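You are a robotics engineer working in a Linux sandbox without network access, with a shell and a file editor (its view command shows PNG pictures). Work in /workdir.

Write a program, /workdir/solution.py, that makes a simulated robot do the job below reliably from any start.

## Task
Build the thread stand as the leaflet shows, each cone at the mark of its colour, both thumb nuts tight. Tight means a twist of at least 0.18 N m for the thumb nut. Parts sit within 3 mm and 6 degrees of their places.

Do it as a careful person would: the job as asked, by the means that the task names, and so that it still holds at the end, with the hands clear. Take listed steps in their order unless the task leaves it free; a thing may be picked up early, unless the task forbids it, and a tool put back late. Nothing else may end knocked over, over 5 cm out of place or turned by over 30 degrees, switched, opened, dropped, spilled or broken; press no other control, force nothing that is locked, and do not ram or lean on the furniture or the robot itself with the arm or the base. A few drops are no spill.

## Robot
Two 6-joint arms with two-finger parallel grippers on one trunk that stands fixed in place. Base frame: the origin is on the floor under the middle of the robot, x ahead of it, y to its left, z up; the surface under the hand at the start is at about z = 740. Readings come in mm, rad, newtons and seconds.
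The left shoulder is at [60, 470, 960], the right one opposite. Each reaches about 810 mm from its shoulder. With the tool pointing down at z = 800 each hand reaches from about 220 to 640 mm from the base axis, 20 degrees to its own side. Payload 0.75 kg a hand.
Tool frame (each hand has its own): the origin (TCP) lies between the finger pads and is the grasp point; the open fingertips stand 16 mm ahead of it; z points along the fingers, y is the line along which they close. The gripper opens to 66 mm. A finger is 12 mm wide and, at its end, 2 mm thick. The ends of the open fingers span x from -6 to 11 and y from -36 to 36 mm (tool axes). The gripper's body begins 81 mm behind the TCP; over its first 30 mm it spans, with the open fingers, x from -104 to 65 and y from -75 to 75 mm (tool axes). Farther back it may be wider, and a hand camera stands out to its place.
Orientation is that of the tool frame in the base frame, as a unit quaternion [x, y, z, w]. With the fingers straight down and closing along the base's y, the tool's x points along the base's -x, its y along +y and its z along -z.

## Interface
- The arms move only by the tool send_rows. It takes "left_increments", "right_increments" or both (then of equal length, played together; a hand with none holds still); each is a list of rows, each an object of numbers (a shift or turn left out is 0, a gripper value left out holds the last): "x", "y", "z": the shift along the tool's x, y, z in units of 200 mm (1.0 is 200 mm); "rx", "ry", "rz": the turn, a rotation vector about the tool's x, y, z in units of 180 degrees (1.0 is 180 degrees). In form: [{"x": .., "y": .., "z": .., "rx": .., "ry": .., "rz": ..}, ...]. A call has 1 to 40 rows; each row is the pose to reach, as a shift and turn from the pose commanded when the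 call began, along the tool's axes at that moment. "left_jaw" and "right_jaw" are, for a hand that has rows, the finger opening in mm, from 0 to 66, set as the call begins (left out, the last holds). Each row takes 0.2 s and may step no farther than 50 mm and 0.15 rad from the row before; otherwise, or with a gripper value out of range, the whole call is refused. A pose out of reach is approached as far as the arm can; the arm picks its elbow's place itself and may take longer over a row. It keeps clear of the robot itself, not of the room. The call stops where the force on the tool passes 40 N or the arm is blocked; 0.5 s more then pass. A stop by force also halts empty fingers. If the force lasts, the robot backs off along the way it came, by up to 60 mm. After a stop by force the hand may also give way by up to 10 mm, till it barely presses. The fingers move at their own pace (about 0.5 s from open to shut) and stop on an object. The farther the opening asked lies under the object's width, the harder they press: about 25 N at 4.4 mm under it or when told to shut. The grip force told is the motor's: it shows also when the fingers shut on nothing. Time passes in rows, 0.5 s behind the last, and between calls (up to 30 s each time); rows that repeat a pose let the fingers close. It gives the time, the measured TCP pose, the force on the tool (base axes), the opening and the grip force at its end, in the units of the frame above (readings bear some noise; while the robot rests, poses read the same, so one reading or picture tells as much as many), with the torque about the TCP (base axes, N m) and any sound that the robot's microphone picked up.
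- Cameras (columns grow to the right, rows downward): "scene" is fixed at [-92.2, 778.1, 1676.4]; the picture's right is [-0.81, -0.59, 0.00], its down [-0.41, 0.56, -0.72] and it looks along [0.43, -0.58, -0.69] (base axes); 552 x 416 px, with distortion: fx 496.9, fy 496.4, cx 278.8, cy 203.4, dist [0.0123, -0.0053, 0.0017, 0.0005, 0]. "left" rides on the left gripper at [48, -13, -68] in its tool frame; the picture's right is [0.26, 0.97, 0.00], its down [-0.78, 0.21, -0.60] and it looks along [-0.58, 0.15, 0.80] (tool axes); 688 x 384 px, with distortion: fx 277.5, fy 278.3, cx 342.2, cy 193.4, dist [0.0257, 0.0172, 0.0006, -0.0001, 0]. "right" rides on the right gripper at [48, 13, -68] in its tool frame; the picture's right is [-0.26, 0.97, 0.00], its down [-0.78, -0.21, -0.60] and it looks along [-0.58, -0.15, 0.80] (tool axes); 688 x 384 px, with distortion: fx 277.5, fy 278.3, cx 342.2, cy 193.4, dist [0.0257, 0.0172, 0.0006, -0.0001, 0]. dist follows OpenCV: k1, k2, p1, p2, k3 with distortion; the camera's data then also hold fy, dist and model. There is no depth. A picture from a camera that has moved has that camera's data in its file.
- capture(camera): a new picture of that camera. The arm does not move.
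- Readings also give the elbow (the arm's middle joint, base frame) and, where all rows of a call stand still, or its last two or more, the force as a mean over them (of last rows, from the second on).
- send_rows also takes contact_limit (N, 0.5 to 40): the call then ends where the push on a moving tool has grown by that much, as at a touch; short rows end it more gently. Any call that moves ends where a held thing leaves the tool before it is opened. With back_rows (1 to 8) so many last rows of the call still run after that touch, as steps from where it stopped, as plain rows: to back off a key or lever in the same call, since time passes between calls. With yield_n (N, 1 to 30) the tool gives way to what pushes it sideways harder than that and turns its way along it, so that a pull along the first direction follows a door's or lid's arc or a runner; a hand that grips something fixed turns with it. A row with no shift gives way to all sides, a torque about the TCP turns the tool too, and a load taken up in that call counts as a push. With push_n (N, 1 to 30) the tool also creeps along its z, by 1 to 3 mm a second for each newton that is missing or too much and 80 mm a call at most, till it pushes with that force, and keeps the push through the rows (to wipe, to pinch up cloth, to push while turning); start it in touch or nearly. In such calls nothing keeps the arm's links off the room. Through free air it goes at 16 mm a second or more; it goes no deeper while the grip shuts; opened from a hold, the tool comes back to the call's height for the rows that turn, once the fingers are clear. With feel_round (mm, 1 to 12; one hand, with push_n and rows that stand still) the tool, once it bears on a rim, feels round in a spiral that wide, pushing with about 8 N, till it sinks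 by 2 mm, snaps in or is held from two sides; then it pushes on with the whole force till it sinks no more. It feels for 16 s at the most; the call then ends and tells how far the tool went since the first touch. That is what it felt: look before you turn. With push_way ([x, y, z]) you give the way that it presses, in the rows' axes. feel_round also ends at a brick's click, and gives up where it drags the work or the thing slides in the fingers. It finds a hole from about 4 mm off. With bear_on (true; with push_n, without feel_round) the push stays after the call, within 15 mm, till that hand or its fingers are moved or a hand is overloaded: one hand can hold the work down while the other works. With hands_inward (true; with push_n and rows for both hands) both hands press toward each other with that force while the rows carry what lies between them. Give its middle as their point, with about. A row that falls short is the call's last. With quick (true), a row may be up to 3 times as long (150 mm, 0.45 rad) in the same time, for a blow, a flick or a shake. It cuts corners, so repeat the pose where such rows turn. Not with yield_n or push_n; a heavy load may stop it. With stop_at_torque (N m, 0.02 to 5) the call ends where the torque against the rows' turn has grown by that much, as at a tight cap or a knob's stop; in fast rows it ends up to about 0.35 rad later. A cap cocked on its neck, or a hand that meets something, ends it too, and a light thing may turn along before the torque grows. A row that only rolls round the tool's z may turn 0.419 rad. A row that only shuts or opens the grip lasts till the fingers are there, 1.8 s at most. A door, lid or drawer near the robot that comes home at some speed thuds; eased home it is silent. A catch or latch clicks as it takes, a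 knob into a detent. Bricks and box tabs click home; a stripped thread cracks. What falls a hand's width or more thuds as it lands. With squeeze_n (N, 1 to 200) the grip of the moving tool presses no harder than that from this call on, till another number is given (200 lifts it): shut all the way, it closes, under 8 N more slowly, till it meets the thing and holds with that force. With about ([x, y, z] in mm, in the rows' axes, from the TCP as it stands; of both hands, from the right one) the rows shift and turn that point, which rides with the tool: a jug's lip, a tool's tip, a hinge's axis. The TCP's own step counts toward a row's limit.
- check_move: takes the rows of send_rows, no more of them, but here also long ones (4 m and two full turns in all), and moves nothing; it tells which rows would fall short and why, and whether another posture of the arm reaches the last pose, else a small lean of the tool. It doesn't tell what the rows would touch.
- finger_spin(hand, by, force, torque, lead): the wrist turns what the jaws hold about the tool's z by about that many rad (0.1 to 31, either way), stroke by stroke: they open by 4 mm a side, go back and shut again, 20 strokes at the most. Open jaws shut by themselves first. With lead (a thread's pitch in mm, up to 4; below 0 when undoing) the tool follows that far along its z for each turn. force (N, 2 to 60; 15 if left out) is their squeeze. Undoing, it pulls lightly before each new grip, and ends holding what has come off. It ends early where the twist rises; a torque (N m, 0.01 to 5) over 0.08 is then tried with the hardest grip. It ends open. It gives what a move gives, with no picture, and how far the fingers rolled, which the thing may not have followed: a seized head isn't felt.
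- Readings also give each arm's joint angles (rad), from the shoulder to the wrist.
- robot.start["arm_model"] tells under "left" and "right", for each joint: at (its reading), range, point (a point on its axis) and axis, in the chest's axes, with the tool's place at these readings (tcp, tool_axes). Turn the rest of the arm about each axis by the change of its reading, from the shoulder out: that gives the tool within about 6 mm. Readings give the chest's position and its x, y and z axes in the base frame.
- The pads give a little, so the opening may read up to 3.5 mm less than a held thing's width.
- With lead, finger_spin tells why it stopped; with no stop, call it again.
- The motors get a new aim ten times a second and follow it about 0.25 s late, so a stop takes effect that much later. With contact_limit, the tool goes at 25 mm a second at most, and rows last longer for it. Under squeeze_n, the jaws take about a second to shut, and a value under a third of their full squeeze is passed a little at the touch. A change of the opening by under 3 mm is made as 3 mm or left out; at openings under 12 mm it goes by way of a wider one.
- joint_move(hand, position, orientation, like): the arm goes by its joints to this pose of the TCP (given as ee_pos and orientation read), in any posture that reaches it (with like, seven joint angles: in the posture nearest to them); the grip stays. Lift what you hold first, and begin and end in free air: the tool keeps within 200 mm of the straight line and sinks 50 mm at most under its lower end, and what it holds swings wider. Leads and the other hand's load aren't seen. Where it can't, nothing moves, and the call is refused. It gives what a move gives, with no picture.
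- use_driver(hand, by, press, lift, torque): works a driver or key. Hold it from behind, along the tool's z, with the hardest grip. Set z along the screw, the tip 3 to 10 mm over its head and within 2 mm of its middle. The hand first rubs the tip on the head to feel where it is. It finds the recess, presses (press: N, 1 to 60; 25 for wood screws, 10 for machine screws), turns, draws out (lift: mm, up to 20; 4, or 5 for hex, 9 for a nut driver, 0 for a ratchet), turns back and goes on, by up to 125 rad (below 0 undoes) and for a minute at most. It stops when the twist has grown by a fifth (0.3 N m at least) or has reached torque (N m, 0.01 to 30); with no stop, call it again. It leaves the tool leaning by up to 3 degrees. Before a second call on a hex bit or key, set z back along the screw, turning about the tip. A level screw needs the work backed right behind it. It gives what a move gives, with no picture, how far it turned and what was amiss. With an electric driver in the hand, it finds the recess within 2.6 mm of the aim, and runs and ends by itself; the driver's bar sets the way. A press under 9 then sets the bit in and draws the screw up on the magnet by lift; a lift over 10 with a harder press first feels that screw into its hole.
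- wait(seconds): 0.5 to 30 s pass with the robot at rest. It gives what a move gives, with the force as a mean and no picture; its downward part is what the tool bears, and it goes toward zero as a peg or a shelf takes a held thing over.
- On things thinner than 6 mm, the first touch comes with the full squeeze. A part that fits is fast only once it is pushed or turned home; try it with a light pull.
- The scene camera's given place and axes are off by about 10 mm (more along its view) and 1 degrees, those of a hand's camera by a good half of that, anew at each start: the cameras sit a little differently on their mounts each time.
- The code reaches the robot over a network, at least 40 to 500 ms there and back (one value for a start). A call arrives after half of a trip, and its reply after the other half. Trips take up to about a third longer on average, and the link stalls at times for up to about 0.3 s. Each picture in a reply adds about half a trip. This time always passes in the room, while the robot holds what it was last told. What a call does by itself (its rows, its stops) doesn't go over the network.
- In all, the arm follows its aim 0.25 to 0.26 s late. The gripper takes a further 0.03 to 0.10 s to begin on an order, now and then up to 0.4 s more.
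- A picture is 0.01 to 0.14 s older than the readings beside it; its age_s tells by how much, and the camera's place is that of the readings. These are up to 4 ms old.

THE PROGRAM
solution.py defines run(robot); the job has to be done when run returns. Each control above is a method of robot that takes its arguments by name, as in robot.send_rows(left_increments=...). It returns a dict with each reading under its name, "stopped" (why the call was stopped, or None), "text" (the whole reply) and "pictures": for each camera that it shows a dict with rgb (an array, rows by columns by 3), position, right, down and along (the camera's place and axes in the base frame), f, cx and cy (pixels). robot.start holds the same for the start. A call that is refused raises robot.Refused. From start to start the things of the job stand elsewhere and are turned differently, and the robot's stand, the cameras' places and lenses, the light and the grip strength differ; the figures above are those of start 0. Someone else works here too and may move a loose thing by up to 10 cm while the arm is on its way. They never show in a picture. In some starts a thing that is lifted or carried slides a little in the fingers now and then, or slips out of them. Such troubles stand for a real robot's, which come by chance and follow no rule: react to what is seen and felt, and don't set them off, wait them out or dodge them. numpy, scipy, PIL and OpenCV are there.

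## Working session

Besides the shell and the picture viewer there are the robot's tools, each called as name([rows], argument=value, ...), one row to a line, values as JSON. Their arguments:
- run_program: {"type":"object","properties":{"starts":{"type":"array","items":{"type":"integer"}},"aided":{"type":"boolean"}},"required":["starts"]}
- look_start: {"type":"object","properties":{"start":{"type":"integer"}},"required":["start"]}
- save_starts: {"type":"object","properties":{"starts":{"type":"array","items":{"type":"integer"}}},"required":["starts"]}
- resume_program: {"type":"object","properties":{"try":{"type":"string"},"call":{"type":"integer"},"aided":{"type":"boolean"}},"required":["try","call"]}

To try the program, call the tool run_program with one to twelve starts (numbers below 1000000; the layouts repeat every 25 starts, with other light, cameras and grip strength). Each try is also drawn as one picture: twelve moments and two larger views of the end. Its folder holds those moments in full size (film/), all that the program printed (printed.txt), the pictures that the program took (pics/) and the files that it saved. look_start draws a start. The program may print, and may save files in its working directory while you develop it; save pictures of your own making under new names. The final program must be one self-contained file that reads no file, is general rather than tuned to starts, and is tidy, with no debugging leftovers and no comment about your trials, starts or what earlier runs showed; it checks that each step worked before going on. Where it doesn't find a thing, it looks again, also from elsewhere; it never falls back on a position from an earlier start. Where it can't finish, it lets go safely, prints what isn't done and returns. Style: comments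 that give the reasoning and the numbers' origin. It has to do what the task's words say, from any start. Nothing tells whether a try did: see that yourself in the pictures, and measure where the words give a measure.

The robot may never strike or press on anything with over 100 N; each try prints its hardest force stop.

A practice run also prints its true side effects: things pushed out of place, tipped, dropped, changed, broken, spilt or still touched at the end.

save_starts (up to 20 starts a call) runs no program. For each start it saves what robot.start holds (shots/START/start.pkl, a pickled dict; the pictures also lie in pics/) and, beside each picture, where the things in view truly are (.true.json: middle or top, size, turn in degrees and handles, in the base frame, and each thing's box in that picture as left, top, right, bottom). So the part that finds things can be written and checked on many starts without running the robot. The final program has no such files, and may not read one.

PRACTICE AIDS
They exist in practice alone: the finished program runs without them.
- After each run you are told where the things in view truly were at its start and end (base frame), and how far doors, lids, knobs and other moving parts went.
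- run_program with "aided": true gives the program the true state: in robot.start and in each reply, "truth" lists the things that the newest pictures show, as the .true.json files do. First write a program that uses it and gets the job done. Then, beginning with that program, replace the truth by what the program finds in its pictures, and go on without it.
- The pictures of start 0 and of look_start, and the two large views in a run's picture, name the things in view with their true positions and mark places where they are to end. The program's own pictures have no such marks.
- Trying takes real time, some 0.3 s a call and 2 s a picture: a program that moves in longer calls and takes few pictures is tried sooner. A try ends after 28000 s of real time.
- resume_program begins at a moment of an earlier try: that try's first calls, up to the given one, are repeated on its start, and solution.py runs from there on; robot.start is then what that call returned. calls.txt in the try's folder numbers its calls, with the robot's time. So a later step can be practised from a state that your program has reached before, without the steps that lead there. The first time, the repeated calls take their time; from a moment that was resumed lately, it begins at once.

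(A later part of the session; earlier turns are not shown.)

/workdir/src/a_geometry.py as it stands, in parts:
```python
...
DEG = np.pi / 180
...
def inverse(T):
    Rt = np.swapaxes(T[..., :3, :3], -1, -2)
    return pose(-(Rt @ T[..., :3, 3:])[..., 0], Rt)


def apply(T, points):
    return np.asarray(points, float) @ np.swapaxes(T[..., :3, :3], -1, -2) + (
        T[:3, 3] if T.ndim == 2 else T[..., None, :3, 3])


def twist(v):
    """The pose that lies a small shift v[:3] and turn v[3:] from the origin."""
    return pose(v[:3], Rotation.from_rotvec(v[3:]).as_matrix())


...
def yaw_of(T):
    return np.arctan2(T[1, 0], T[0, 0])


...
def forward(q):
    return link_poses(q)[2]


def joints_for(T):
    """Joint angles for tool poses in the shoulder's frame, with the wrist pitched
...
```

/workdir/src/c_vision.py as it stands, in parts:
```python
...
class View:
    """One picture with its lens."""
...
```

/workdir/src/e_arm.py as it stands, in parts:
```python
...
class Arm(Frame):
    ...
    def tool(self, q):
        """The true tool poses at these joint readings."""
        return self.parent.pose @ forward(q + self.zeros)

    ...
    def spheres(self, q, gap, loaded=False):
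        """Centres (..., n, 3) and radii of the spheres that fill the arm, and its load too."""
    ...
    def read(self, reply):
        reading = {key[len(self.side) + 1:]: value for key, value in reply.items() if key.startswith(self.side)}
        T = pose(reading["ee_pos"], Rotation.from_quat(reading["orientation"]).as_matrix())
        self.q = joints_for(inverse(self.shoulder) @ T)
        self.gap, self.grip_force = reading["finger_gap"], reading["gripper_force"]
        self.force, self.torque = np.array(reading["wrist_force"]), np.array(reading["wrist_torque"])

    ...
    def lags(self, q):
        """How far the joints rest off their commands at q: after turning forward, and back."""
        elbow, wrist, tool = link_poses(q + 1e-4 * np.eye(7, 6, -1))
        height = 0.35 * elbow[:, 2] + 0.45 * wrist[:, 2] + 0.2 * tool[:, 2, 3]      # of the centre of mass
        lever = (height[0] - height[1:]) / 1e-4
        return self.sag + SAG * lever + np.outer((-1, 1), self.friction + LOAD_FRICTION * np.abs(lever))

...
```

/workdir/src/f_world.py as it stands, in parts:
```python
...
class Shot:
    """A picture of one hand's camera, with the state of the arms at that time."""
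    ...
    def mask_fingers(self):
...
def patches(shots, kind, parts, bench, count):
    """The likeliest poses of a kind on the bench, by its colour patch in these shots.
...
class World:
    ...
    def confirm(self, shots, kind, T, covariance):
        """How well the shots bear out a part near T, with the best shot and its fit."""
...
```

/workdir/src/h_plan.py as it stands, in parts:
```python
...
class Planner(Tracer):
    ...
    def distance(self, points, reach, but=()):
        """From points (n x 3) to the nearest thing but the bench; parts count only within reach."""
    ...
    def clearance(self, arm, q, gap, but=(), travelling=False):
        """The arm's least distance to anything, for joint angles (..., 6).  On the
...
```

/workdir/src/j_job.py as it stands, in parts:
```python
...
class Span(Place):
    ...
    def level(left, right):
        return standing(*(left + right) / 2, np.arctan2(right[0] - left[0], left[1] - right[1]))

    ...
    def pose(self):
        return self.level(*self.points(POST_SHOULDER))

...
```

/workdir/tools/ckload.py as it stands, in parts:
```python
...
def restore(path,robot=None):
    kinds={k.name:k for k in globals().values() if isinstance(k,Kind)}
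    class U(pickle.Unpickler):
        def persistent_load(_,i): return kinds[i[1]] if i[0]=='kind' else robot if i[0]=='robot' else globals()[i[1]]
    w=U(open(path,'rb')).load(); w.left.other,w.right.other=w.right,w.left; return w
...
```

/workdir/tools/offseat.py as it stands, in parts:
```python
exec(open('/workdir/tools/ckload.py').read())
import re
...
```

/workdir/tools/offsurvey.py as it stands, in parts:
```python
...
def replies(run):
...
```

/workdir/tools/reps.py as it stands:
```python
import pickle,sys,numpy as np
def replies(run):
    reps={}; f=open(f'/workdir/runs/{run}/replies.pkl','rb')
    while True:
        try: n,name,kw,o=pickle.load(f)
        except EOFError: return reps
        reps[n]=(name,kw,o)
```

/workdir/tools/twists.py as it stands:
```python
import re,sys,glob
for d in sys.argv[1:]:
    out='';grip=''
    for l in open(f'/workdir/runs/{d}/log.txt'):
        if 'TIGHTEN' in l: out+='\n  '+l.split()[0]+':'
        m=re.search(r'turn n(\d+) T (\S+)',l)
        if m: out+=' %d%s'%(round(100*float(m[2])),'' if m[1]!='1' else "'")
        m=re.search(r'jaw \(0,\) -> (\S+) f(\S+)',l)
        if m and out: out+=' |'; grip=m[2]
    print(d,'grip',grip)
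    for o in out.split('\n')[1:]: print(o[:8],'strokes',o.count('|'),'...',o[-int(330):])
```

```bash
cd /workdir; cat > /tmp/t10.py <<'E'
exec(open('/workdir/tools/ckload.py').read())
reps=replies('023_start17')
for k in sorted(reps):
    if 279<=k<=345 and reps[k][2].get('truth') and reps[k][0]=='capture':
        print(k,[(t['name'][:14],np.round(t.get('middle_mm') or t.get('middle') or [0]).astype(int).tolist()) for t in reps[k][2]['truth'] if 'cone' in t['name'] and 'holder' not in t['name']])
print(reps[301][2]['truth'][0])
E
OMP_NUM_THREADS=1 python /tmp/t10.py; cat tools/mont.py | head -30; ls runs/023_start17/ov | sed -n 60,100p | tr '\n' ' '
```

```text
279 [('cone dish', [0]), ('binding thread', [0]), ('cone dish', [0]), ('binding thread', [0]), ('cone dish', [0]), ('binding thread', [0])]
281 [('cone dish', [0]), ('binding thread', [0]), ('cone dish', [0]), ('binding thread', [0]), ('cone dish', [0]), ('binding thread', [0])]
283 [('cone dish', [0]), ('binding thread', [0]), ('cone dish', [0]), ('binding thread', [0]), ('cone dish', [0]), ('binding thread', [0])]
285 [('cone dish', [0]), ('binding thread', [0]), ('cone dish', [0]), ('binding thread', [0]), ('cone dish', [0]), ('binding thread', [0])]
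290 [('cone dish', [0]), ('binding thread', [0]), ('cone dish', [0]), ('binding thread', [0]), ('cone dish', [0]), ('binding thread', [0])]
292 [('cone dish', [0]), ('binding thread', [0]), ('cone dish', [0]), ('binding thread', [0]), ('cone dish', [0]), ('binding thread', [0])]
295 [('cone dish', [0]), ('binding thread', [0]), ('cone dish', [0]), ('binding thread', [0]), ('cone dish', [0]), ('binding thread', [0])]
298 [('cone dish', [0]), ('binding thread', [0]), ('cone dish', [0]), ('binding thread', [0]), ('cone dish', [0]), ('binding thread', [0])]
301 [('cone dish', [0]), ('binding thread', [0]), ('cone dish', [0]), ('binding thread', [0]), ('cone dish', [0]), ('binding thread', [0])]
305 [('cone dish', [0]), ('binding thread', [0]), ('cone dish', [0]), ('binding thread', [0]), ('cone dish', [0]), ('binding thread', [0])]
307 [('cone dish', [0]), ('binding thread', [0]), ('cone dish', [0]), ('binding thread', [0]), ('cone dish', [0]), ('binding thread', [0])]
309 [('cone dish', [0]), ('binding thread', [0]), ('cone dish', [0]), ('binding thread', [0]), ('cone dish', [0]), ('binding thread', [0])]
314 [('cone dish', [0]), ('binding thread', [0]), ('cone dish', [0]), ('binding thread', [0]), ('cone dish', [0]), ('binding thread', [0])]
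316 [('cone dish', [0]), ('binding thread', [0]), ('cone dish', [0]), ('binding thread', [0]), ('cone dish', [0]), ('binding thread', [0])]
318 [('cone dish', [0]), ('binding thread', [0]), ('cone dish', [0]), ('binding thread', [0]), ('cone dish', [0]), ('binding thread', [0])]
321 [('cone dish', [0]), ('binding thread', [0]), ('cone dish', [0]), ('binding thread', [0]), ('cone dish', [0]), ('binding thread', [0])]
323 [('cone dish', [0]), ('binding thread', [0]), ('cone dish', [0]), ('binding thread', [0]), ('cone dish', [0]), ('binding thread', [0])]
325 [('cone dish', [0]), ('binding thread', [0]), ('cone dish', [0]), ('binding thread', [0]), ('cone dish', [0]), ('binding thread', [0])]
330 [('cone dish', [0]), ('binding thread', [0]), ('cone dish', [0]), ('binding thread', [0]), ('cone dish', [0]), ('binding thread', [0])]
332 [('cone dish', [0]), ('binding thread', [0]), ('cone dish', [0]), ('binding thread', [0]), ('cone dish', [0]), ('binding thread', [0])]
334 [('cone dish', [0]), ('binding thread', [0]), ('cone dish', [0]), ('binding thread', [0]), ('cone dish', [0]), ('binding thread', [0])]
336 [('cone dish', [0]), ('binding thread', [0]), ('cone dish', [0]), ('binding thread', [0]), ('cone dish', [0]), ('binding thread', [0])]
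344 [('cone dish', [0]), ('binding thread', [0]), ('cone dish', [0]), ('binding thread', [0]), ('cone dish', [0]), ('binding thread', [0])]
{'name': 'thread stand foot', 'centre': [430.0, 56.0, 797.0], 'size': [410.0, 116.0, 115.0], 'yaw': -90.0, 'tilt': 0, 'foot_top_z': [740.0, 855.0]}
import sys, cv2, numpy as np
def mont(imgs, cols, scale=1.0, labels=None):
    h=max(i.shape[0] for i in imgs); w=max(i.shape[1] for i in imgs)
    rows=(len(imgs)+cols-1)//cols
    out=np.zeros((rows*h,cols*w,3),np.uint8)
    for k,i in enumerate(imgs):
        r,c=divmod(k,cols); out[r*h:r*h+i.shape[0],c*w:c*w+i.shape[1]]=i
    if scale!=1: out=cv2.resize(out,None,fx=scale,fy=scale,interpolation=cv2.INTER_CUBIC if scale>1 else cv2.INTER_AREA)
    if labels:
        for k,l in enumerate(labels):
            r,c=divmod(k,cols); cv2.putText(out,str(l),(int(c*w*scale)+4,int(r*h*scale)+16),0,0.5,(0,0,0),3);cv2.putText(out,str(l),(int(c*w*scale)+4,int(r*h*scale)+16),0,0.5,(0,255,255),1)
    return out
if __name__=='__main__':
    out=sys.argv[1]; cols=int(sys.argv[2]); sc=float(sys.argv[3])
    fs=sys.argv[4:]
    cv2.imwrite(out,mont([cv2.imread(f) for f in fs],cols,sc,[f.split('/')[-1][:-4] for f in fs]))
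0212.jpg 0214.jpg 0216.jpg 0222.jpg 0224.jpg 0227.jpg 0230.jpg 0232.jpg 0234.jpg 0240.jpg 0242.jpg 0245.jpg 0248.jpg 0251.jpg 0253.jpg 0255.jpg 0262.jpg 0264.jpg 0268.jpg 0273.jpg 0276.jpg 0279.jpg 0281.jpg 0283.jpg 0285.jpg 0290.jpg 0292.jpg 0295.jpg 0298.jpg 0301.jpg 0305.jpg 0307.jpg 0309.jpg 0314.jpg 0316.jpg 0318.jpg 0321.jpg 0323.jpg 0325.jpg 0330.jpg 0332.jpg 
```

```bash
cd /workdir; cat > /tmp/t10.py <<'E'
exec(open('/workdir/tools/ckload.py').read())
reps=replies('023_start17')
for k in sorted(reps):
    if 279<=k<=365 and reps[k][2].get('truth') and reps[k][0]=='capture':
        print(k,[(np.round(t['centre']).astype(int).tolist(),t['tilt']) for t in reps[k][2]['truth'] if 'binding' in t['name']])
E
OMP_NUM_THREADS=1 python /tmp/t10.py; cd runs/023_start17/ov; python ../../../tools/mont.py /workdir/v/a.png 3 0.75 0298.jpg 0301.jpg 0305.jpg 0307.jpg 0309.jpg 0314.jpg 0316.jpg 0318.jpg 0321.jpg; grep -n "cone" ../log.txt | sed -n 15,40p | cut -c1-200
```

```text
279 [([580, 367, 824], 0), ([292, 416, 824], 0), ([448, 356, 824], 0)]
281 [([580, 367, 824], 0), ([292, 416, 824], 0), ([448, 356, 824], 0)]
283 [([580, 367, 824], 0), ([292, 416, 824], 0), ([448, 356, 824], 0)]
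285 [([580, 367, 824], 0), ([292, 416, 824], 0), ([448, 356, 824], 0)]
290 [([581, 367, 846], 0), ([292, 416, 824], 0), ([448, 356, 824], 0)]
292 [([564, 377, 843], 0), ([292, 416, 824], 0), ([448, 356, 824], 0)]
295 [([567, 377, 824], 0), ([292, 416, 824], 0), ([448, 356, 824], 0)]
298 [([567, 377, 824], 0), ([292, 416, 824], 0), ([448, 356, 824], 0)]
301 [([640, 353, 829], 8), ([292, 416, 824], 0), ([448, 356, 824], 0)]
305 [([620, 358, 824], 0), ([292, 416, 824], 0), ([448, 356, 824], 0)]
307 [([620, 358, 824], 0), ([292, 416, 824], 0), ([448, 356, 824], 0)]
309 [([621, 358, 824], 0), ([292, 416, 824], 0), ([448, 356, 824], 0)]
314 [([616, 374, 824], 0), ([292, 416, 824], 0), ([448, 356, 824], 0)]
316 [([616, 375, 824], 0), ([292, 416, 824], 0), ([448, 356, 824], 0)]
318 [([616, 375, 824], 0), ([292, 416, 824], 0), ([448, 356, 824], 0)]
321 [([617, 393, 824], 0), ([292, 416, 824], 0), ([448, 356, 824], 0)]
323 [([616, 400, 826], 3), ([292, 416, 824], 0), ([448, 356, 824], 0)]
325 [([625, 402, 830], 10), ([292, 416, 824], 0), ([448, 356, 824], 0)]
330 [([614, 401, 828], 3), ([292, 416, 824], 0), ([448, 356, 824], 0)]
332 [([603, 401, 824], 0), ([292, 416, 824], 0), ([448, 356, 824], 0)]
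334 [([610, 404, 827], 4), ([292, 416, 824], 0), ([448, 356, 824], 0)]
336 [([592, 390, 824], 0), ([292, 416, 824], 0), ([448, 356, 824], 0)]
344 [([592, 390, 824], 0), ([292, 416, 824], 0), ([448, 356, 824], 0)]
346 [([592, 390, 824], 0), ([292, 416, 824], 0), ([448, 356, 824], 0)]
350 [([592, 390, 824], 0), ([292, 416, 824], 0), ([448, 356, 824], 0)]
355 [([592, 390, 824], 0), ([292, 416, 824], 0), ([448, 356, 824], 0)]
358 [([592, 390, 824], 0), ([292, 416, 824], 0), ([448, 356, 824], 0)]
361 [([592, 390, 824], 0), ([292, 416, 824], 0), ([448, 356, 824], 0)]
363 [([592, 390, 824], 0), ([292, 416, 824], 0), ([448, 356, 824], 0)]
478:#361 t814 RECOVER cone belief [584. 395. 827.] tilt 0 truth [592.0, 390.0, 824.0] tilt 0
703:   COLOURS marks [array([90.89, 23.11, 15.85], dtype=float32), array([111.41,  75.22,   9.39], dtype=float32), array([23.55, 17.78, 13.87], dtype=float32)] cones [array([33.74, 30.17, 28.51], dtyp
704:  plan cpu 0.1 cone belief [441. 360. 827.] tilt 0 truth [448.0, 356.0, 824.0] tilt 0 -> the right cone [425. -50. 759.] tilt 0
705:#480 t1069 PICK cone at [441. 360. 740.] by left lean 30 score 10.2
723:  #491 t1086 l look cpu 1.0: foot[88/22] cone*[78/25][-0.5  0.  -0.1][-0.2  0.  -0. ]
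725:#491 t1086 PUT the right cone at [425. -50. 759.]
728:  #493 t1095 l look cpu 1.4: cone*[81/27][ 0.9 -2.2 -0.1][-0.7 -0.1 -0.1]
733:  #496 t1101 l look cpu 0.8: cone*[80/26]
744:  #502 t1109 l look cpu 0.9: cone*[84/26][-0.3  0.5 -0. ][0.2 0.1 0. ]
756:#508 t1126 SEATED the right cone True off [-0.3   0.23  0.32] tilt 0.3
758:   COLOURS marks [array([90.89, 23.11, 15.85], dtype=float32), array([111.41,  75.22,   9.39], dtype=float32), array([23.55, 17.78, 13.87], dtype=float32)] cones [array([39.23, 35.49, 33.67], dtyp
759:  plan cpu 0.1 cone belief [285. 419. 827.] tilt 0 truth [292.0, 416.0, 824.0] tilt 0 -> the middle cone [425.  60. 759.] tilt 0
760:#508 t1126 PICK cone at [285. 419. 740.] by left lean 20 score 10.7
780:  #520 t1145 l look cpu 0.9: foot[90/18] cone*[83/32][ 0.4 -0.6  0.3][-0.3 -0.3  0. ]
782:#520 t1145 PUT the middle cone at [425.  60. 759.]
785:  #522 t1154 l look cpu 0.9: cone*[86/33][-0.6  0.6 -0.1][0.2 0.2 0. ]
792:  #526 t1159 l look cpu 0.9: foot[96/5] cone*[83/33]
803:  #532 t1168 l look cpu 0.9: foot[86/9] cone*[86/33][-0.3  0.2 -0. ][ 0.1  0.1 -0. ]
808:  #535 t1172 l look cpu 0.3: foot[89/10] cone[87/38][-1.5  0.2  0.7][ 0.2  0.1 -0. ]
813:#537 t1178 SEATED the middle cone True off [-1.42 -0.14  0.51] tilt 0.3
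815:   COLOURS marks [array([90.89, 23.11, 15.85], dtype=float32), array([111.41,  75.22,   9.39], dtype=float32), array([23.55, 17.78, 13.87], dtype=float32)] cones [array([39.23, 35.49, 33.67], dtyp
816:  plan cpu 0.1 cone belief [584. 395. 827.] tilt 0 truth [592.0, 390.0, 824.0] tilt 0 -> the left cone [425. 170. 759.] tilt 0
817:#537 t1178 PICK cone at [584. 395. 740.] by left lean 30 score 11.5
835:  #548 t1192 l look cpu 1.3: cone*[85/25][ 0.4 -0.2  0.4][ 0.2 -0.2  0.3]
837:#548 t1192 PUT the left cone at [425. 170. 759.]
840:  #550 t1199 l look cpu 0.7: cone*[88/26][ 0.3  0.3 -0. ][ 0.1 -0.1 -0. ]
```

View /workdir/v/a.png

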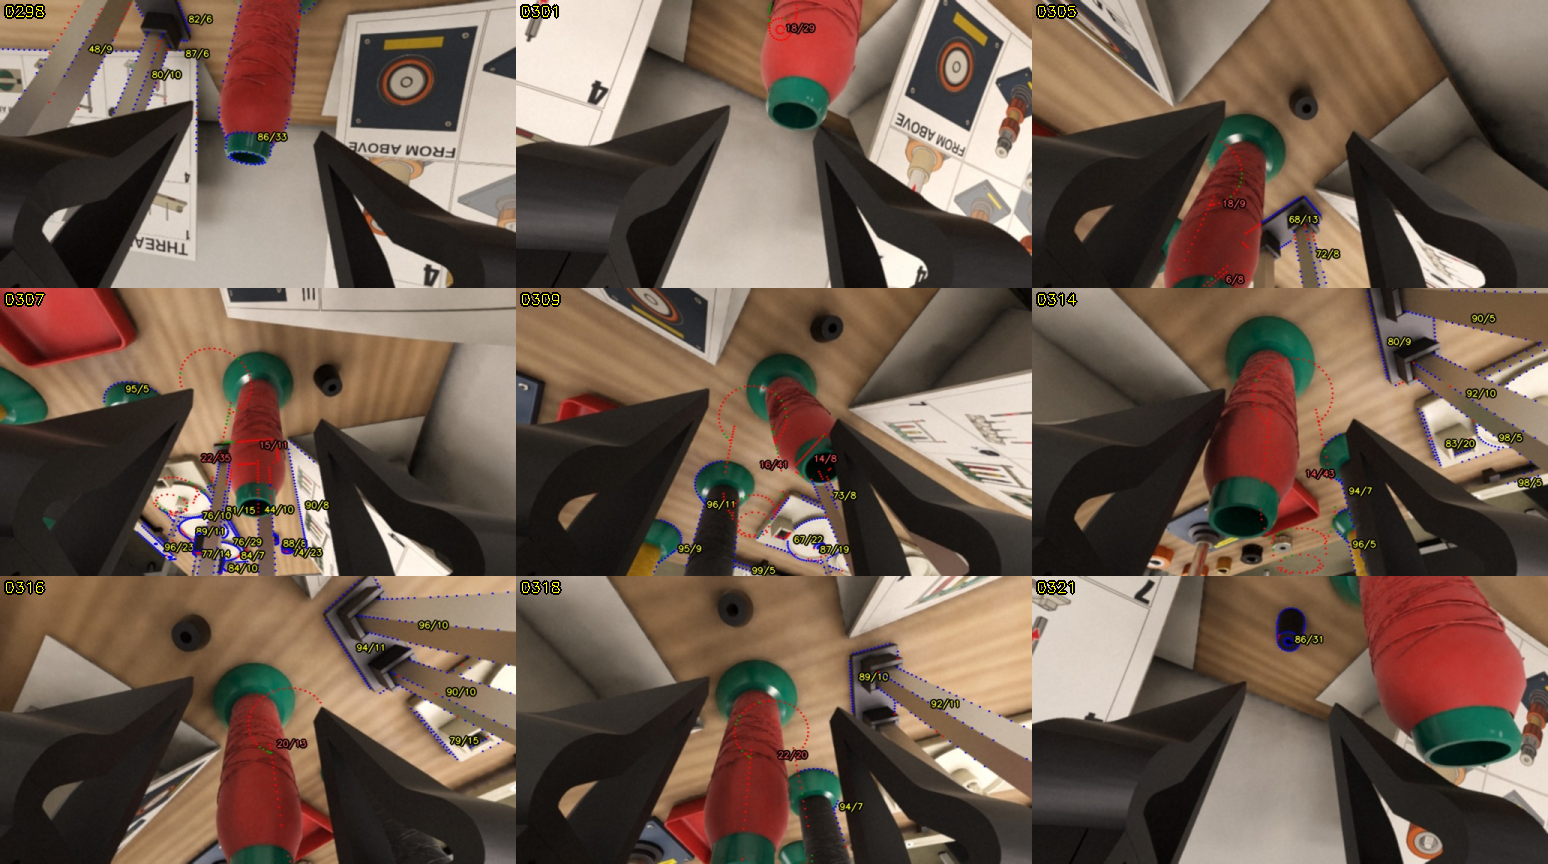

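```bash
cd /workdir; cat > /tmp/t11.py <<'E'
exec(open('/workdir/tools/ckload.py').read())
reps=replies('023_start17')
w=restore('/workdir/runs/023_start17/ck/0298.pkl'); arm=w.left
cone=min(w.of(CONE),key=lambda c:np.linalg.norm(c.pose[:2,3]-(560,380)))
print(cone.pose[:3,3], arm.pose[:3,3])
print(reps[300][0],[k for k in reps[300][1]], reps[300][2]['text'][:400])
T0=forward(arm.aim)
for r in reps[300][1]['left_increments']:
    v=np.array([r[k] for k in ('x','y','z','rx','ry','rz')])*np.repeat([200,np.pi],3)
    q=joints_for(T0@twist(v)); q=q+arm.lags(q).mean(0)
    c,rad=arm.spheres(q,46); d=CONE.shape.distance(apply(inverse(cone.pose),c))-rad
    print(arm.tool(q)[:3,3].round(),d.min().round(1),d.argmin(),c[d.argmin()].round(), w.clearance(arm,q,46,travelling=True).round(1))
E
OMP_NUM_THREADS=1 python /tmp/t11.py; sed -n 440,480p runs/023_start17/log.txt | grep -v "stops so far" | cut -c1-200; grep -v "^ *#\|^==" runs/023_start17/printed.txt | tail -20 | cut -c1-300
```

```text
[560.98 380.95 740.01] [536.06 390.73 918.25]
send_rows ['left_increments'] time_s: 627.8
left_ee_pos: [664.8, 343.6, 933.1]
left_orientation: [-0.112, 0.969, 0.016, 0.219]
left_wrist_force: [-6.5, 2.9, 17.0]
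left_wrist_torque: [0.37, 0.13, 0.02]
left_finger_gap: 46.2
left_gripper_force: 1.1
left_joint angles: [0.265, 0.716, 0.0, 0.967, -0.215, 1.066, 0.562]
left_elbow: [293.0, 406.1, 1147.0]
right_ee_pos: [250.6, -405.5, 1038.5]
right_orientation: [-0.012, 0.998, -0.015,
[540. 390. 939.] 16.8 42 [537. 366. 924.] 16.8
[543. 390. 951.] 24.3 42 [541. 366. 935.] 24.3
[546. 391. 962.] 34.4 42 [544. 366. 947.] 34.4
[548. 392. 974.] 45.5 42 [547. 367. 959.] 45.5
[550. 393. 988.] 59.2 42 [550. 369. 973.] 59.2
[ 552.  396. 1005.] 75.8 42 [552. 371. 990.] 134.5
[ 552.  396. 1009.] 79.9 42 [553. 372. 994.] 136.6
[ 552.  396. 1009.] 79.9 42 [553. 372. 994.] 136.6
[558. 395. 986.] 56.8 42 [558. 370. 971.] 56.8
[565. 392. 982.] 52.5 42 [566. 367. 966.] 52.5
[578. 386. 973.] 45.7 42 [580. 362. 958.] 45.7
[591. 381. 963.] 41.4 42 [593. 356. 948.] 41.4
[603. 375. 952.] 37.9 30 [608. 399. 935.] 37.9
[615. 369. 940.] 37.9 25 [606. 401. 947.] 37.9
[625. 364. 928.] 34.4 25 [614. 395. 935.] 34.4
[633. 359. 917.] 32.4 26 [612. 393. 940.] 32.4
[639. 356. 907.] 30.5 26 [617. 389. 931.] 29.5
[643. 353. 900.] 28.1 9 [565. 351. 953.] 23.8
[647. 350. 893.] 24.1 9 [570. 346. 947.] 20.3
[650. 348. 886.] 21.8 9 [573. 342. 940.] 19.1
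[651. 347. 884.] 21.4 9 [574. 340. 939.] 19.1
[651. 347. 884.] 21.4 9 [574. 340. 939.] 19.1
   #343 t778 l glide z25.0 miss [ 2.03 -0.97  3.12] rot [ 0.47 -0.51 -0.42] F [ 4.3 -0.9 -1.4] g28.5 lag [ 3 51 20  0 -9 -4] 
  #344 t778 l look cpu 0.1: holde*[94/24][-0.4  0.1  0.4][-0.  -0.2 -0. ]
== checkpoint 344
#344 t778 PUT the left holder at [425. 170. 777.]
  #345 t786 l travel [424. 169. 895.] miss [-2.4   1.52 -6.28] cpu 0.3 dur 8.1
   LOSE cone
  #346 t786 l look cpu 0.4: foot[74/21] cone[29/23]MISSLOST holde*[92/24]
   #347 t788 l glide z124.1 miss [-1.33  2.27 -1.22] rot [-0.51 -0.41 -0.34] F [ 0.3 -1.3  1. ] g28.5 lag [ 1  8 -1 -5  7  3] 
      trim asked [ -0.7   0.    0.    0.  -10.6   0. ] got [ -0.9   1.2   1.4  -0.5 -10.5  -0.2]
   #349 t792 TAP beside [-0.4   0.14] ended [ -0.79  -0.09 -11.59] F [ 2.1 -1.6  1.7]
  #350 t792 l look cpu 0.3: foot[90/12] holde*[93/24]
   #351 t794 l glide z82.6 miss [-0.17  0.21 -2.27] rot [-0.33 -0.26 -0.36] F [ 1.5 -2.5  1.8] g28.5 lag [-6  3 -9 -4  7  3] 
   #352 t795 l glide z61.7 miss [ 0.07 -0.13 -1.81] rot [-0.32 -0.3  -0.38] F [ 2.6 -3.6  2.2] g28.5 lag [ -7   4 -12  -4   9   3] 
   #353 t796 l glide z40.8 miss [ 0.29 -0.25 -1.1 ] rot [ 0.02 -0.17 -0.3 ] F [ 1.9 -4.6  1.3] g28.5 lag [-6  0 -7 -3  2  4] 
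   #354 t797 l glide z35.3 miss [ 0.27 -0.2   1.69] rot [ 0.08 -0.02 -0.21] F [ 1.3 -2.7 14.5] g28.5 lag [-5 -7 -5  3  5 -3] 
  #355 t797 l look cpu 1.0: foot[71/10] holde*[83/20]
   #356 t800 l jaw (46,) -> 46.4 f0.0 F [-1.6  2.   0.7]
   #357 t802 l glide z107.0 miss [-2.41  1.98 -2.1 ] rot [-0.3  -0.36  0.1 ] F [ 0.4  0.1 -2.6] g46.4 lag [ 0 46 18  7 -4 -5] 
  #358 t802 l look cpu 0.3: foot[84/22][-0.1  0.3  0. ][ 0. -0.  0.]
== checkpoint 358
  #358 t802 trace cpu 4.3 hints [[506.0, 323.0, 784.0], [531.0, 373.0, 763.0], [518.0, 338.0, 777.0]]
  #359 t813 l travel [ 438.  310. 1012.] miss [ 0.03 -0.47 -0.74] cpu 0.1 dur 10.6
   #360 t814 l jaw (66.0,) -> 65.9 f0.1 F [ 4.  -2.   0.9]
  #361 t814 l look cpu 0.2: foot[93/11][-0.  -0.2 -0. ][ 0. -0.  0.] leafl[96/7][0.8 0.5 0. ][ 0.  -0.   0.2]
     bear 0.79 [584. 394. 828.] tilt 0
#361 t814 RECOVER cone belief [584. 395. 827.] tilt 0 truth [592.0, 390.0, 824.0] tilt 0
  #362 t824 l travel [366. 242. 814.] miss [-1.02  1.87 -4.73] cpu 0.1 dur 9.9
Setback: the left arm fell short: stopped in row 8 (left hand): the held thing left the tool; the commanded pose is now the measured one
Setback: the holder has been moved
Setback: the left arm fell short: stopped in row 10 (left hand): the force on the tool passed its limit at 40 N (the readings are from after the stop); the commanded pose is now the measured one
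Setback: the left arm fell short: stopped in row 5 (left hand): the force on the tool passed its limit at 40 N (the readings are from after the stop); the commanded pose is now the measured one
The thread stand is built and both thumb nuts are tight.
calls 1017 sim 1939 real 3939 cpu 367
```

```bash
cd /workdir; cat > /tmp/t12.py <<'E'
import re,glob,numpy as np
rows=[]
for f in sorted(glob.glob('runs/02[0-3]_start*/log.txt')):
    for l in open(f):
        m=re.search(r'#(\d+) t\d+ (\w) (travel|glide).*?miss \[(.*?)\]',l)
        if m: v=np.array(m[4].split(),float); rows.append((np.linalg.norm(v),m[3],f.split('/')[1],m[1],v.round().tolist()))
for kind in ('travel','glide'):
    r=[x for x in rows if x[1]==kind]; d=np.array([x[0] for x in r]); print(kind,len(d),np.percentile(d,[50,90,99,99.9]).round(1))
    for x in sorted(r,reverse=True)[:22]: print('   ',round(x[0]),*x[2:])
E
python /tmp/t12.py; grep -n -B12 -A6 "SETBACK" runs/023_start33/log.txt | cut -c1-200 | head -60; grep -n -A3 "SETBACK" runs/023_start37/log.txt | cut -c1-200 | head -20; python tools/twists.py 023_start33 2>&1 | tail -8 | cut -c1-600
```

```text
travel 3818 [ 1.5  3.1 26.2 44.6]
    53 021_start4 811 [22.0, -47.0, 8.0]
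    52 021_start4 813 [24.0, -45.0, 7.0]
    51 021_start4 812 [-24.0, 45.0, 4.0]
    45 021_start4 788 [-44.0, -10.0, 3.0]
    44 022_start15 375 [-16.0, 39.0, -14.0]
    44 021_start4 792 [-38.0, -21.0, 1.0]
    43 021_start4 784 [32.0, 22.0, 18.0]
    43 021_start4 790 [27.0, 23.0, 23.0]
    43 021_start4 795 [35.0, 25.0, -2.0]
    42 021_start4 765 [-34.0, -22.0, 9.0]
    41 023_start17 308 [6.0, -3.0, 41.0]
    41 021_start4 762 [12.0, 38.0, 7.0]
    40 021_start10 582 [-20.0, 35.0, 1.0]
    38 021_start10 574 [-9.0, -37.0, -3.0]
    37 021_start4 739 [35.0, 5.0, 10.0]
    36 023_start17 322 [9.0, -1.0, 35.0]
    36 021_start10 560 [-14.0, -29.0, -16.0]
    36 023_start17 333 [8.0, -2.0, 35.0]
    35 021_start4 797 [-25.0, -24.0, 8.0]
    35 021_start4 768 [32.0, 15.0, 3.0]
    35 021_start10 576 [8.0, 33.0, 7.0]
    35 021_start10 556 [-2.0, 35.0, -0.0]
glide 8149 [ 1.5  3.7 21.7 36.9]
    120 022_start15 377 [-67.0, 97.0, 26.0]
    89 023_start17 326 [24.0, -2.0, 86.0]
    76 023_start17 324 [19.0, -3.0, 73.0]
    45 021_start10 549 [-1.0, -34.0, 31.0]
    40 020_start4 374 [13.0, -15.0, 35.0]
    39 021_start10 578 [-3.0, -37.0, 13.0]
    38 020_start10 409 [12.0, -11.0, 35.0]
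    37 021_start10 580 [-3.0, -37.0, 3.0]
    37 021_start10 570 [-14.0, -31.0, -13.0]
    37 021_start10 566 [-14.0, -31.0, -15.0]
    35 020_start4 373 [12.0, -14.0, 30.0]
    35 020_start4 358 [10.0, -16.0, 29.0]
    35 021_start4 799 [28.0, 21.0, -3.0]
    34 021_start10 568 [-11.0, -31.0, -9.0]
    34 021_start10 571 [12.0, 27.0, 16.0]
    33 021_start4 801 [-22.0, -24.0, 8.0]
    33 021_start10 564 [-11.0, -29.0, -11.0]
    33 021_start10 567 [12.0, 26.0, 17.0]
    32 021_start10 569 [11.0, 27.0, 13.0]
    31 021_start10 562 [11.0, 27.0, 12.0]
    31 020_start10 407 [11.0, -10.0, 27.0]
    31 021_start10 565 [12.0, 25.0, 15.0]
463-   #394 t726 l glide z232.2 miss [-0.6   0.85 -2.73] rot [-0.04  0.4  -0.13] F [ 0.7 -1.  -1. ] g34.3 lag [ 6 34  4 -5 -5  2] 
464-  #395 t726 l look cpu 0.2:
465-== checkpoint 395
466-  #396 t732 r travel [ 250. -400. 1040.] miss [-0.99  1.43 -0.8 ] cpu 0.3 dur 5.9
467-  #397 t740 l travel [ 455.  515. 1061.] miss [ 0.67  0.51 -0.4 ] cpu 0.2 dur 7.7
468-   #398 t741 l jaw (66.0,) -> 66.1 f0.1 F [-2.4 -0.9  0. ]
469-  #399 t741 l look cpu 0.7: foot[90/29]
470-#399 t741 SEATED the left post True off [-0.27 -0.15 -0.9 ] tilt 0.1
471-== checkpoint 399
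472-  #400 t747 l travel [ 250.  560. 1060.] miss [0.3  0.13 0.06] cpu 0.2 dur 6.2
473-  #401 t752 r travel [ 348. -117.  800.] miss [ 1.08  1.21 -0.06] cpu 0.3 dur 4.9
474-  #402 t752 r look cpu 0.6: foot[73/43]
475:#402 t752 SETBACK the colours of cones and marks are not all seen
476-== checkpoint 402
477-  #403 t756 r travel [359. -75. 801.] miss [1.69 0.07 0.14] cpu 0.1 dur 3.3
478-  #404 t756 r look cpu 0.5: foot[77/38]
479-   COLOURS marks [array([97.28, 27.59, 18.95], dtype=float32), array([135.25, 100.  ,  24.16], dtype=float32), array([26.6 , 18.99, 13.05], dtype=float32)] cones [array([31.12, 29.56, 28.4 ], dtyp
480-  plan cpu 1.0 cone belief [487. 375. 827.] tilt 0 truth [487.0, 367.0, 824.0] tilt 0 -> the right cone [444. -40. 760.] tilt 0
481-#404 t756 PICK cone at [487. 375. 740.] by left lean 30 score 10.1
13:#21 t38 SETBACK the right camera does not show the foot
14-== checkpoint 21
15-  #22 t54 l travel [ 325.  248. 1080.] miss [-0.41  0.44  0.41] cpu 0.2 dur 16.3
16-  #24 t58 l travel [ 430.  145. 1060.] miss [-1.21  0.87 -0.15] cpu 0.1 dur 3.1
--
407:#360 t660 SETBACK the left arm fell short: stopped in row 5 (left hand): the held thing left the tool; the commanded pose is now the measured one
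408-   LOSE cone
409-   #362 t663 l jaw (66.0,) -> 65.9 f0.0 F [1.7 0.  0. ]
410-== checkpoint 362
023_start33 grip 26.9
  #574:  strokes 11 ...   #574: | 2 2 5 4 2 3 7 7 0 5 | 4 7 5 4 4 3 6 3 6 4 | 4 6 2 3 0 5 5 7 3 4 | 4 4 4 1 4 2 4 4 6 6 | 3 10 2 2 6 2 3 1 2 5 | 5 5 2 2 3 0 3 1 7 1 | 6 5 5 4 9 4 8 3 8 2 | 5 6 4 3 -2 3 3 6 2 4 | 3 3 4 6 9 20 23' 22' 23' 31' 26' 26' | 30' |
  #764:  strokes 9 ...   #764: | 4 4 1 7 9 3 5 4 3 0 | 5 5 4 6 3 5 5 5 3 4 | 3 3 4 7 -1 -1 4 7 5 8 | 2 5 0 2 6 4 1 6 3 3 | 4 4 3 3 3 3 5 2 4 3 | 5 2 4 3 4 5 7 3 5 4 | 4 3 3 2 5 3 4 3 6 -1 | 6 4 1 3 4 4 1 0 5 4 | 7 6 2 3 17 17' 17' 18' 26' 32' 31'
```

```bash
cd /workdir; sed -i 's/02\[0-3\]_start/023_start/; s/\[:22\]/[:14]/' /tmp/t12.py; python /tmp/t12.py; ls runs/023_start33; sed -n 1,14p runs/023_start37/log.txt | cut -c1-220; cd runs/023_start37/pics; ls | head -14
```

```text
travel 1224 [ 1.5  2.8  5.5 36.3]
    41 023_start17 308 [6.0, -3.0, 41.0]
    36 023_start17 322 [9.0, -1.0, 35.0]
    36 023_start17 333 [8.0, -2.0, 35.0]
    35 023_start17 300 [8.0, 4.0, 33.0]
    21 023_start32 445 [2.0, -2.0, -21.0]
    7 023_start37 382 [-1.0, -1.0, -7.0]
    7 023_start17 345 [-2.0, 2.0, -6.0]
    7 023_start37 911 [-5.0, -2.0, -4.0]
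    6 023_start37 43 [-4.0, -2.0, -4.0]
    6 023_start37 496 [-4.0, -1.0, -5.0]
    6 023_start17 331 [-2.0, -0.0, -6.0]
    6 023_start17 863 [2.0, 0.0, -6.0]
    5 023_start37 633 [1.0, -5.0, 2.0]
    5 023_start17 211 [-4.0, 3.0, -2.0]
glide 2599 [ 1.5  3.2  6.  11.7]
    89 023_start17 326 [24.0, -2.0, 86.0]
    76 023_start17 324 [19.0, -3.0, 73.0]
    14 023_start17 335 [-6.0, 2.0, -13.0]
    10 023_start37 524 [-3.0, 3.0, -9.0]
    9 023_start17 337 [-5.0, -0.0, -8.0]
    9 023_start32 716 [-1.0, -0.0, -9.0]
    9 023_start17 329 [1.0, -2.0, 8.0]
    8 023_start36 335 [-5.0, -2.0, -6.0]
    8 023_start32 856 [3.0, 1.0, 7.0]
    7 023_start32 803 [1.0, -1.0, -7.0]
    7 023_start37 468 [2.0, 3.0, 6.0]
    7 023_start35 543 [0.0, -3.0, 6.0]
    7 023_start37 471 [-1.0, -1.0, -7.0]
    7 023_start17 424 [-2.0, 2.0, -6.0]
calls.txt
ck
film
film.png
lk
log.txt
ov
pics
printed.txt
replies.pkl
solution.py
== checkpoint 0
  #2 t4 r travel [ 250. -400. 1040.] miss [ 0.6 -0.6  1.1] cpu 0.1 dur 4.0
  #4 t8 l travel [ 300.  200. 1080.] miss [-1.1  1.2  0.8] cpu 0.1 dur 4.0
  #6 t11 l travel [ 420.  140. 1060.] miss [0.4 0.3 0.3] cpu 0.1 dur 3.1
  #8 t15 l travel [ 440.  420. 1070.] miss [ 2.4 -1.3  2.6] cpu 0.1 dur 4.0
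  #10 t18 l travel [ 270.  450. 1080.] miss [0.3 0.5 0.3] cpu 0.1 dur 3.0
  #12 t21 l travel [ 250.  560. 1060.] miss [-0.6 -1.3 -0.1] cpu 0.1 dur 3.1
  #13 t26 r travel [ 400. -100. 1040.] miss [-0.5  0.7 -0.6] cpu 0.2 dur 4.3
  #15 t28 r travel [ 270.  -40. 1080.] miss [0.6 1.  1. ] cpu 0.1 dur 3.0
  #17 t32 r travel [ 400. -220. 1050.] miss [ 1.4 -0.4 -0.1] cpu 0.1 dur 3.8
  #19 t35 r travel [ 270. -260. 1060.] miss [-1.9  0.  -0.2] cpu 0.1 dur 2.7
  #21 t38 r travel [ 250. -400. 1040.] miss [ 1.1 -0.4 -0.4] cpu 0.1 dur 3.1
#21 t38 SETBACK the right camera does not show the foot
== checkpoint 21
000_left.json
000_left.png
000_right.json
000_right.png
000_scene.json
000_scene.png
006_left.json
006_left.png
008_left.json
008_left.png
011_left.json
011_left.png
013_left.json
013_left.png
```

```bash
cd /workdir; python tools/mont.py v/a.png 2 1 $(ls runs/023_start37/pics/*right.png | sed -n 2,5p); cat > /tmp/t13.py <<'E'
exec(open('/workdir/tools/ckload.py').read())
reps=replies('023_start37')
w=restore('/workdir/runs/023_start37/ck/0021.pkl')
pics=sorted(glob.glob('/workdir/runs/023_start37/pics/*right.png'))[1:5]
w.foot.lost=True
for n,p in zip((14,16,18,20),pics):
    r=reps[n][2]; arm=w.right
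    rr=reps[n-1][2]; arm.read(rr)
    pic=dict(r['pictures']['right']); pic['rgb']=cv2.imread(p)[:,:,::-1]
    sh=Shot(arm,arm.q,View(pic)); sh.mask_fingers()
    for T in patches([sh],FOOT,[],w.leaflet.pose,2):
        s,_,fit=w.confirm([sh],FOOT,T,FOOT.level(5)); print(n,T[:3,3].round(),round(yaw_of(T)/DEG,1),s,fit and fit.amount)
print([t for t in r['truth'] if 'foot' in t['name']], w.foot.pose[:3,3], w.right.zeros/DEG)
E
OMP_NUM_THREADS=1 python /tmp/t13.py
```

```text
14 [434.  68. 740.] 4.5 0.8337570816166099 27.47464866720896
14 [440. -37. 740.] 3.0 0.6997373289723914 25.646499610919463
16 [431.  80. 740.] 4.5 0.8169314261115824 42.48825623508688
16 [419. 185. 740.] 6.0 0.5258598598954274 32.35793057125413
18 [767.  98. 740.] 1.5 0.7588302402935517 7.772151273834809
18 [761. -61. 740.] -13.5 0.26709776790305184 32.91829355656788
20 [782. 116. 740.] 3.0 0 None
20 [767. 239. 740.] 6.0 0 None
[{'name': 'thread stand foot', 'centre': [442.0, 57.0, 797.0], 'size': [410.0, 116.0, 115.0], 'yaw': -89.0, 'tilt': 0, 'foot_top_z': [740.0, 855.0]}] [447.19  65.62 740.  ] [ 0. -0. -0.  0.  0.  0.]
```

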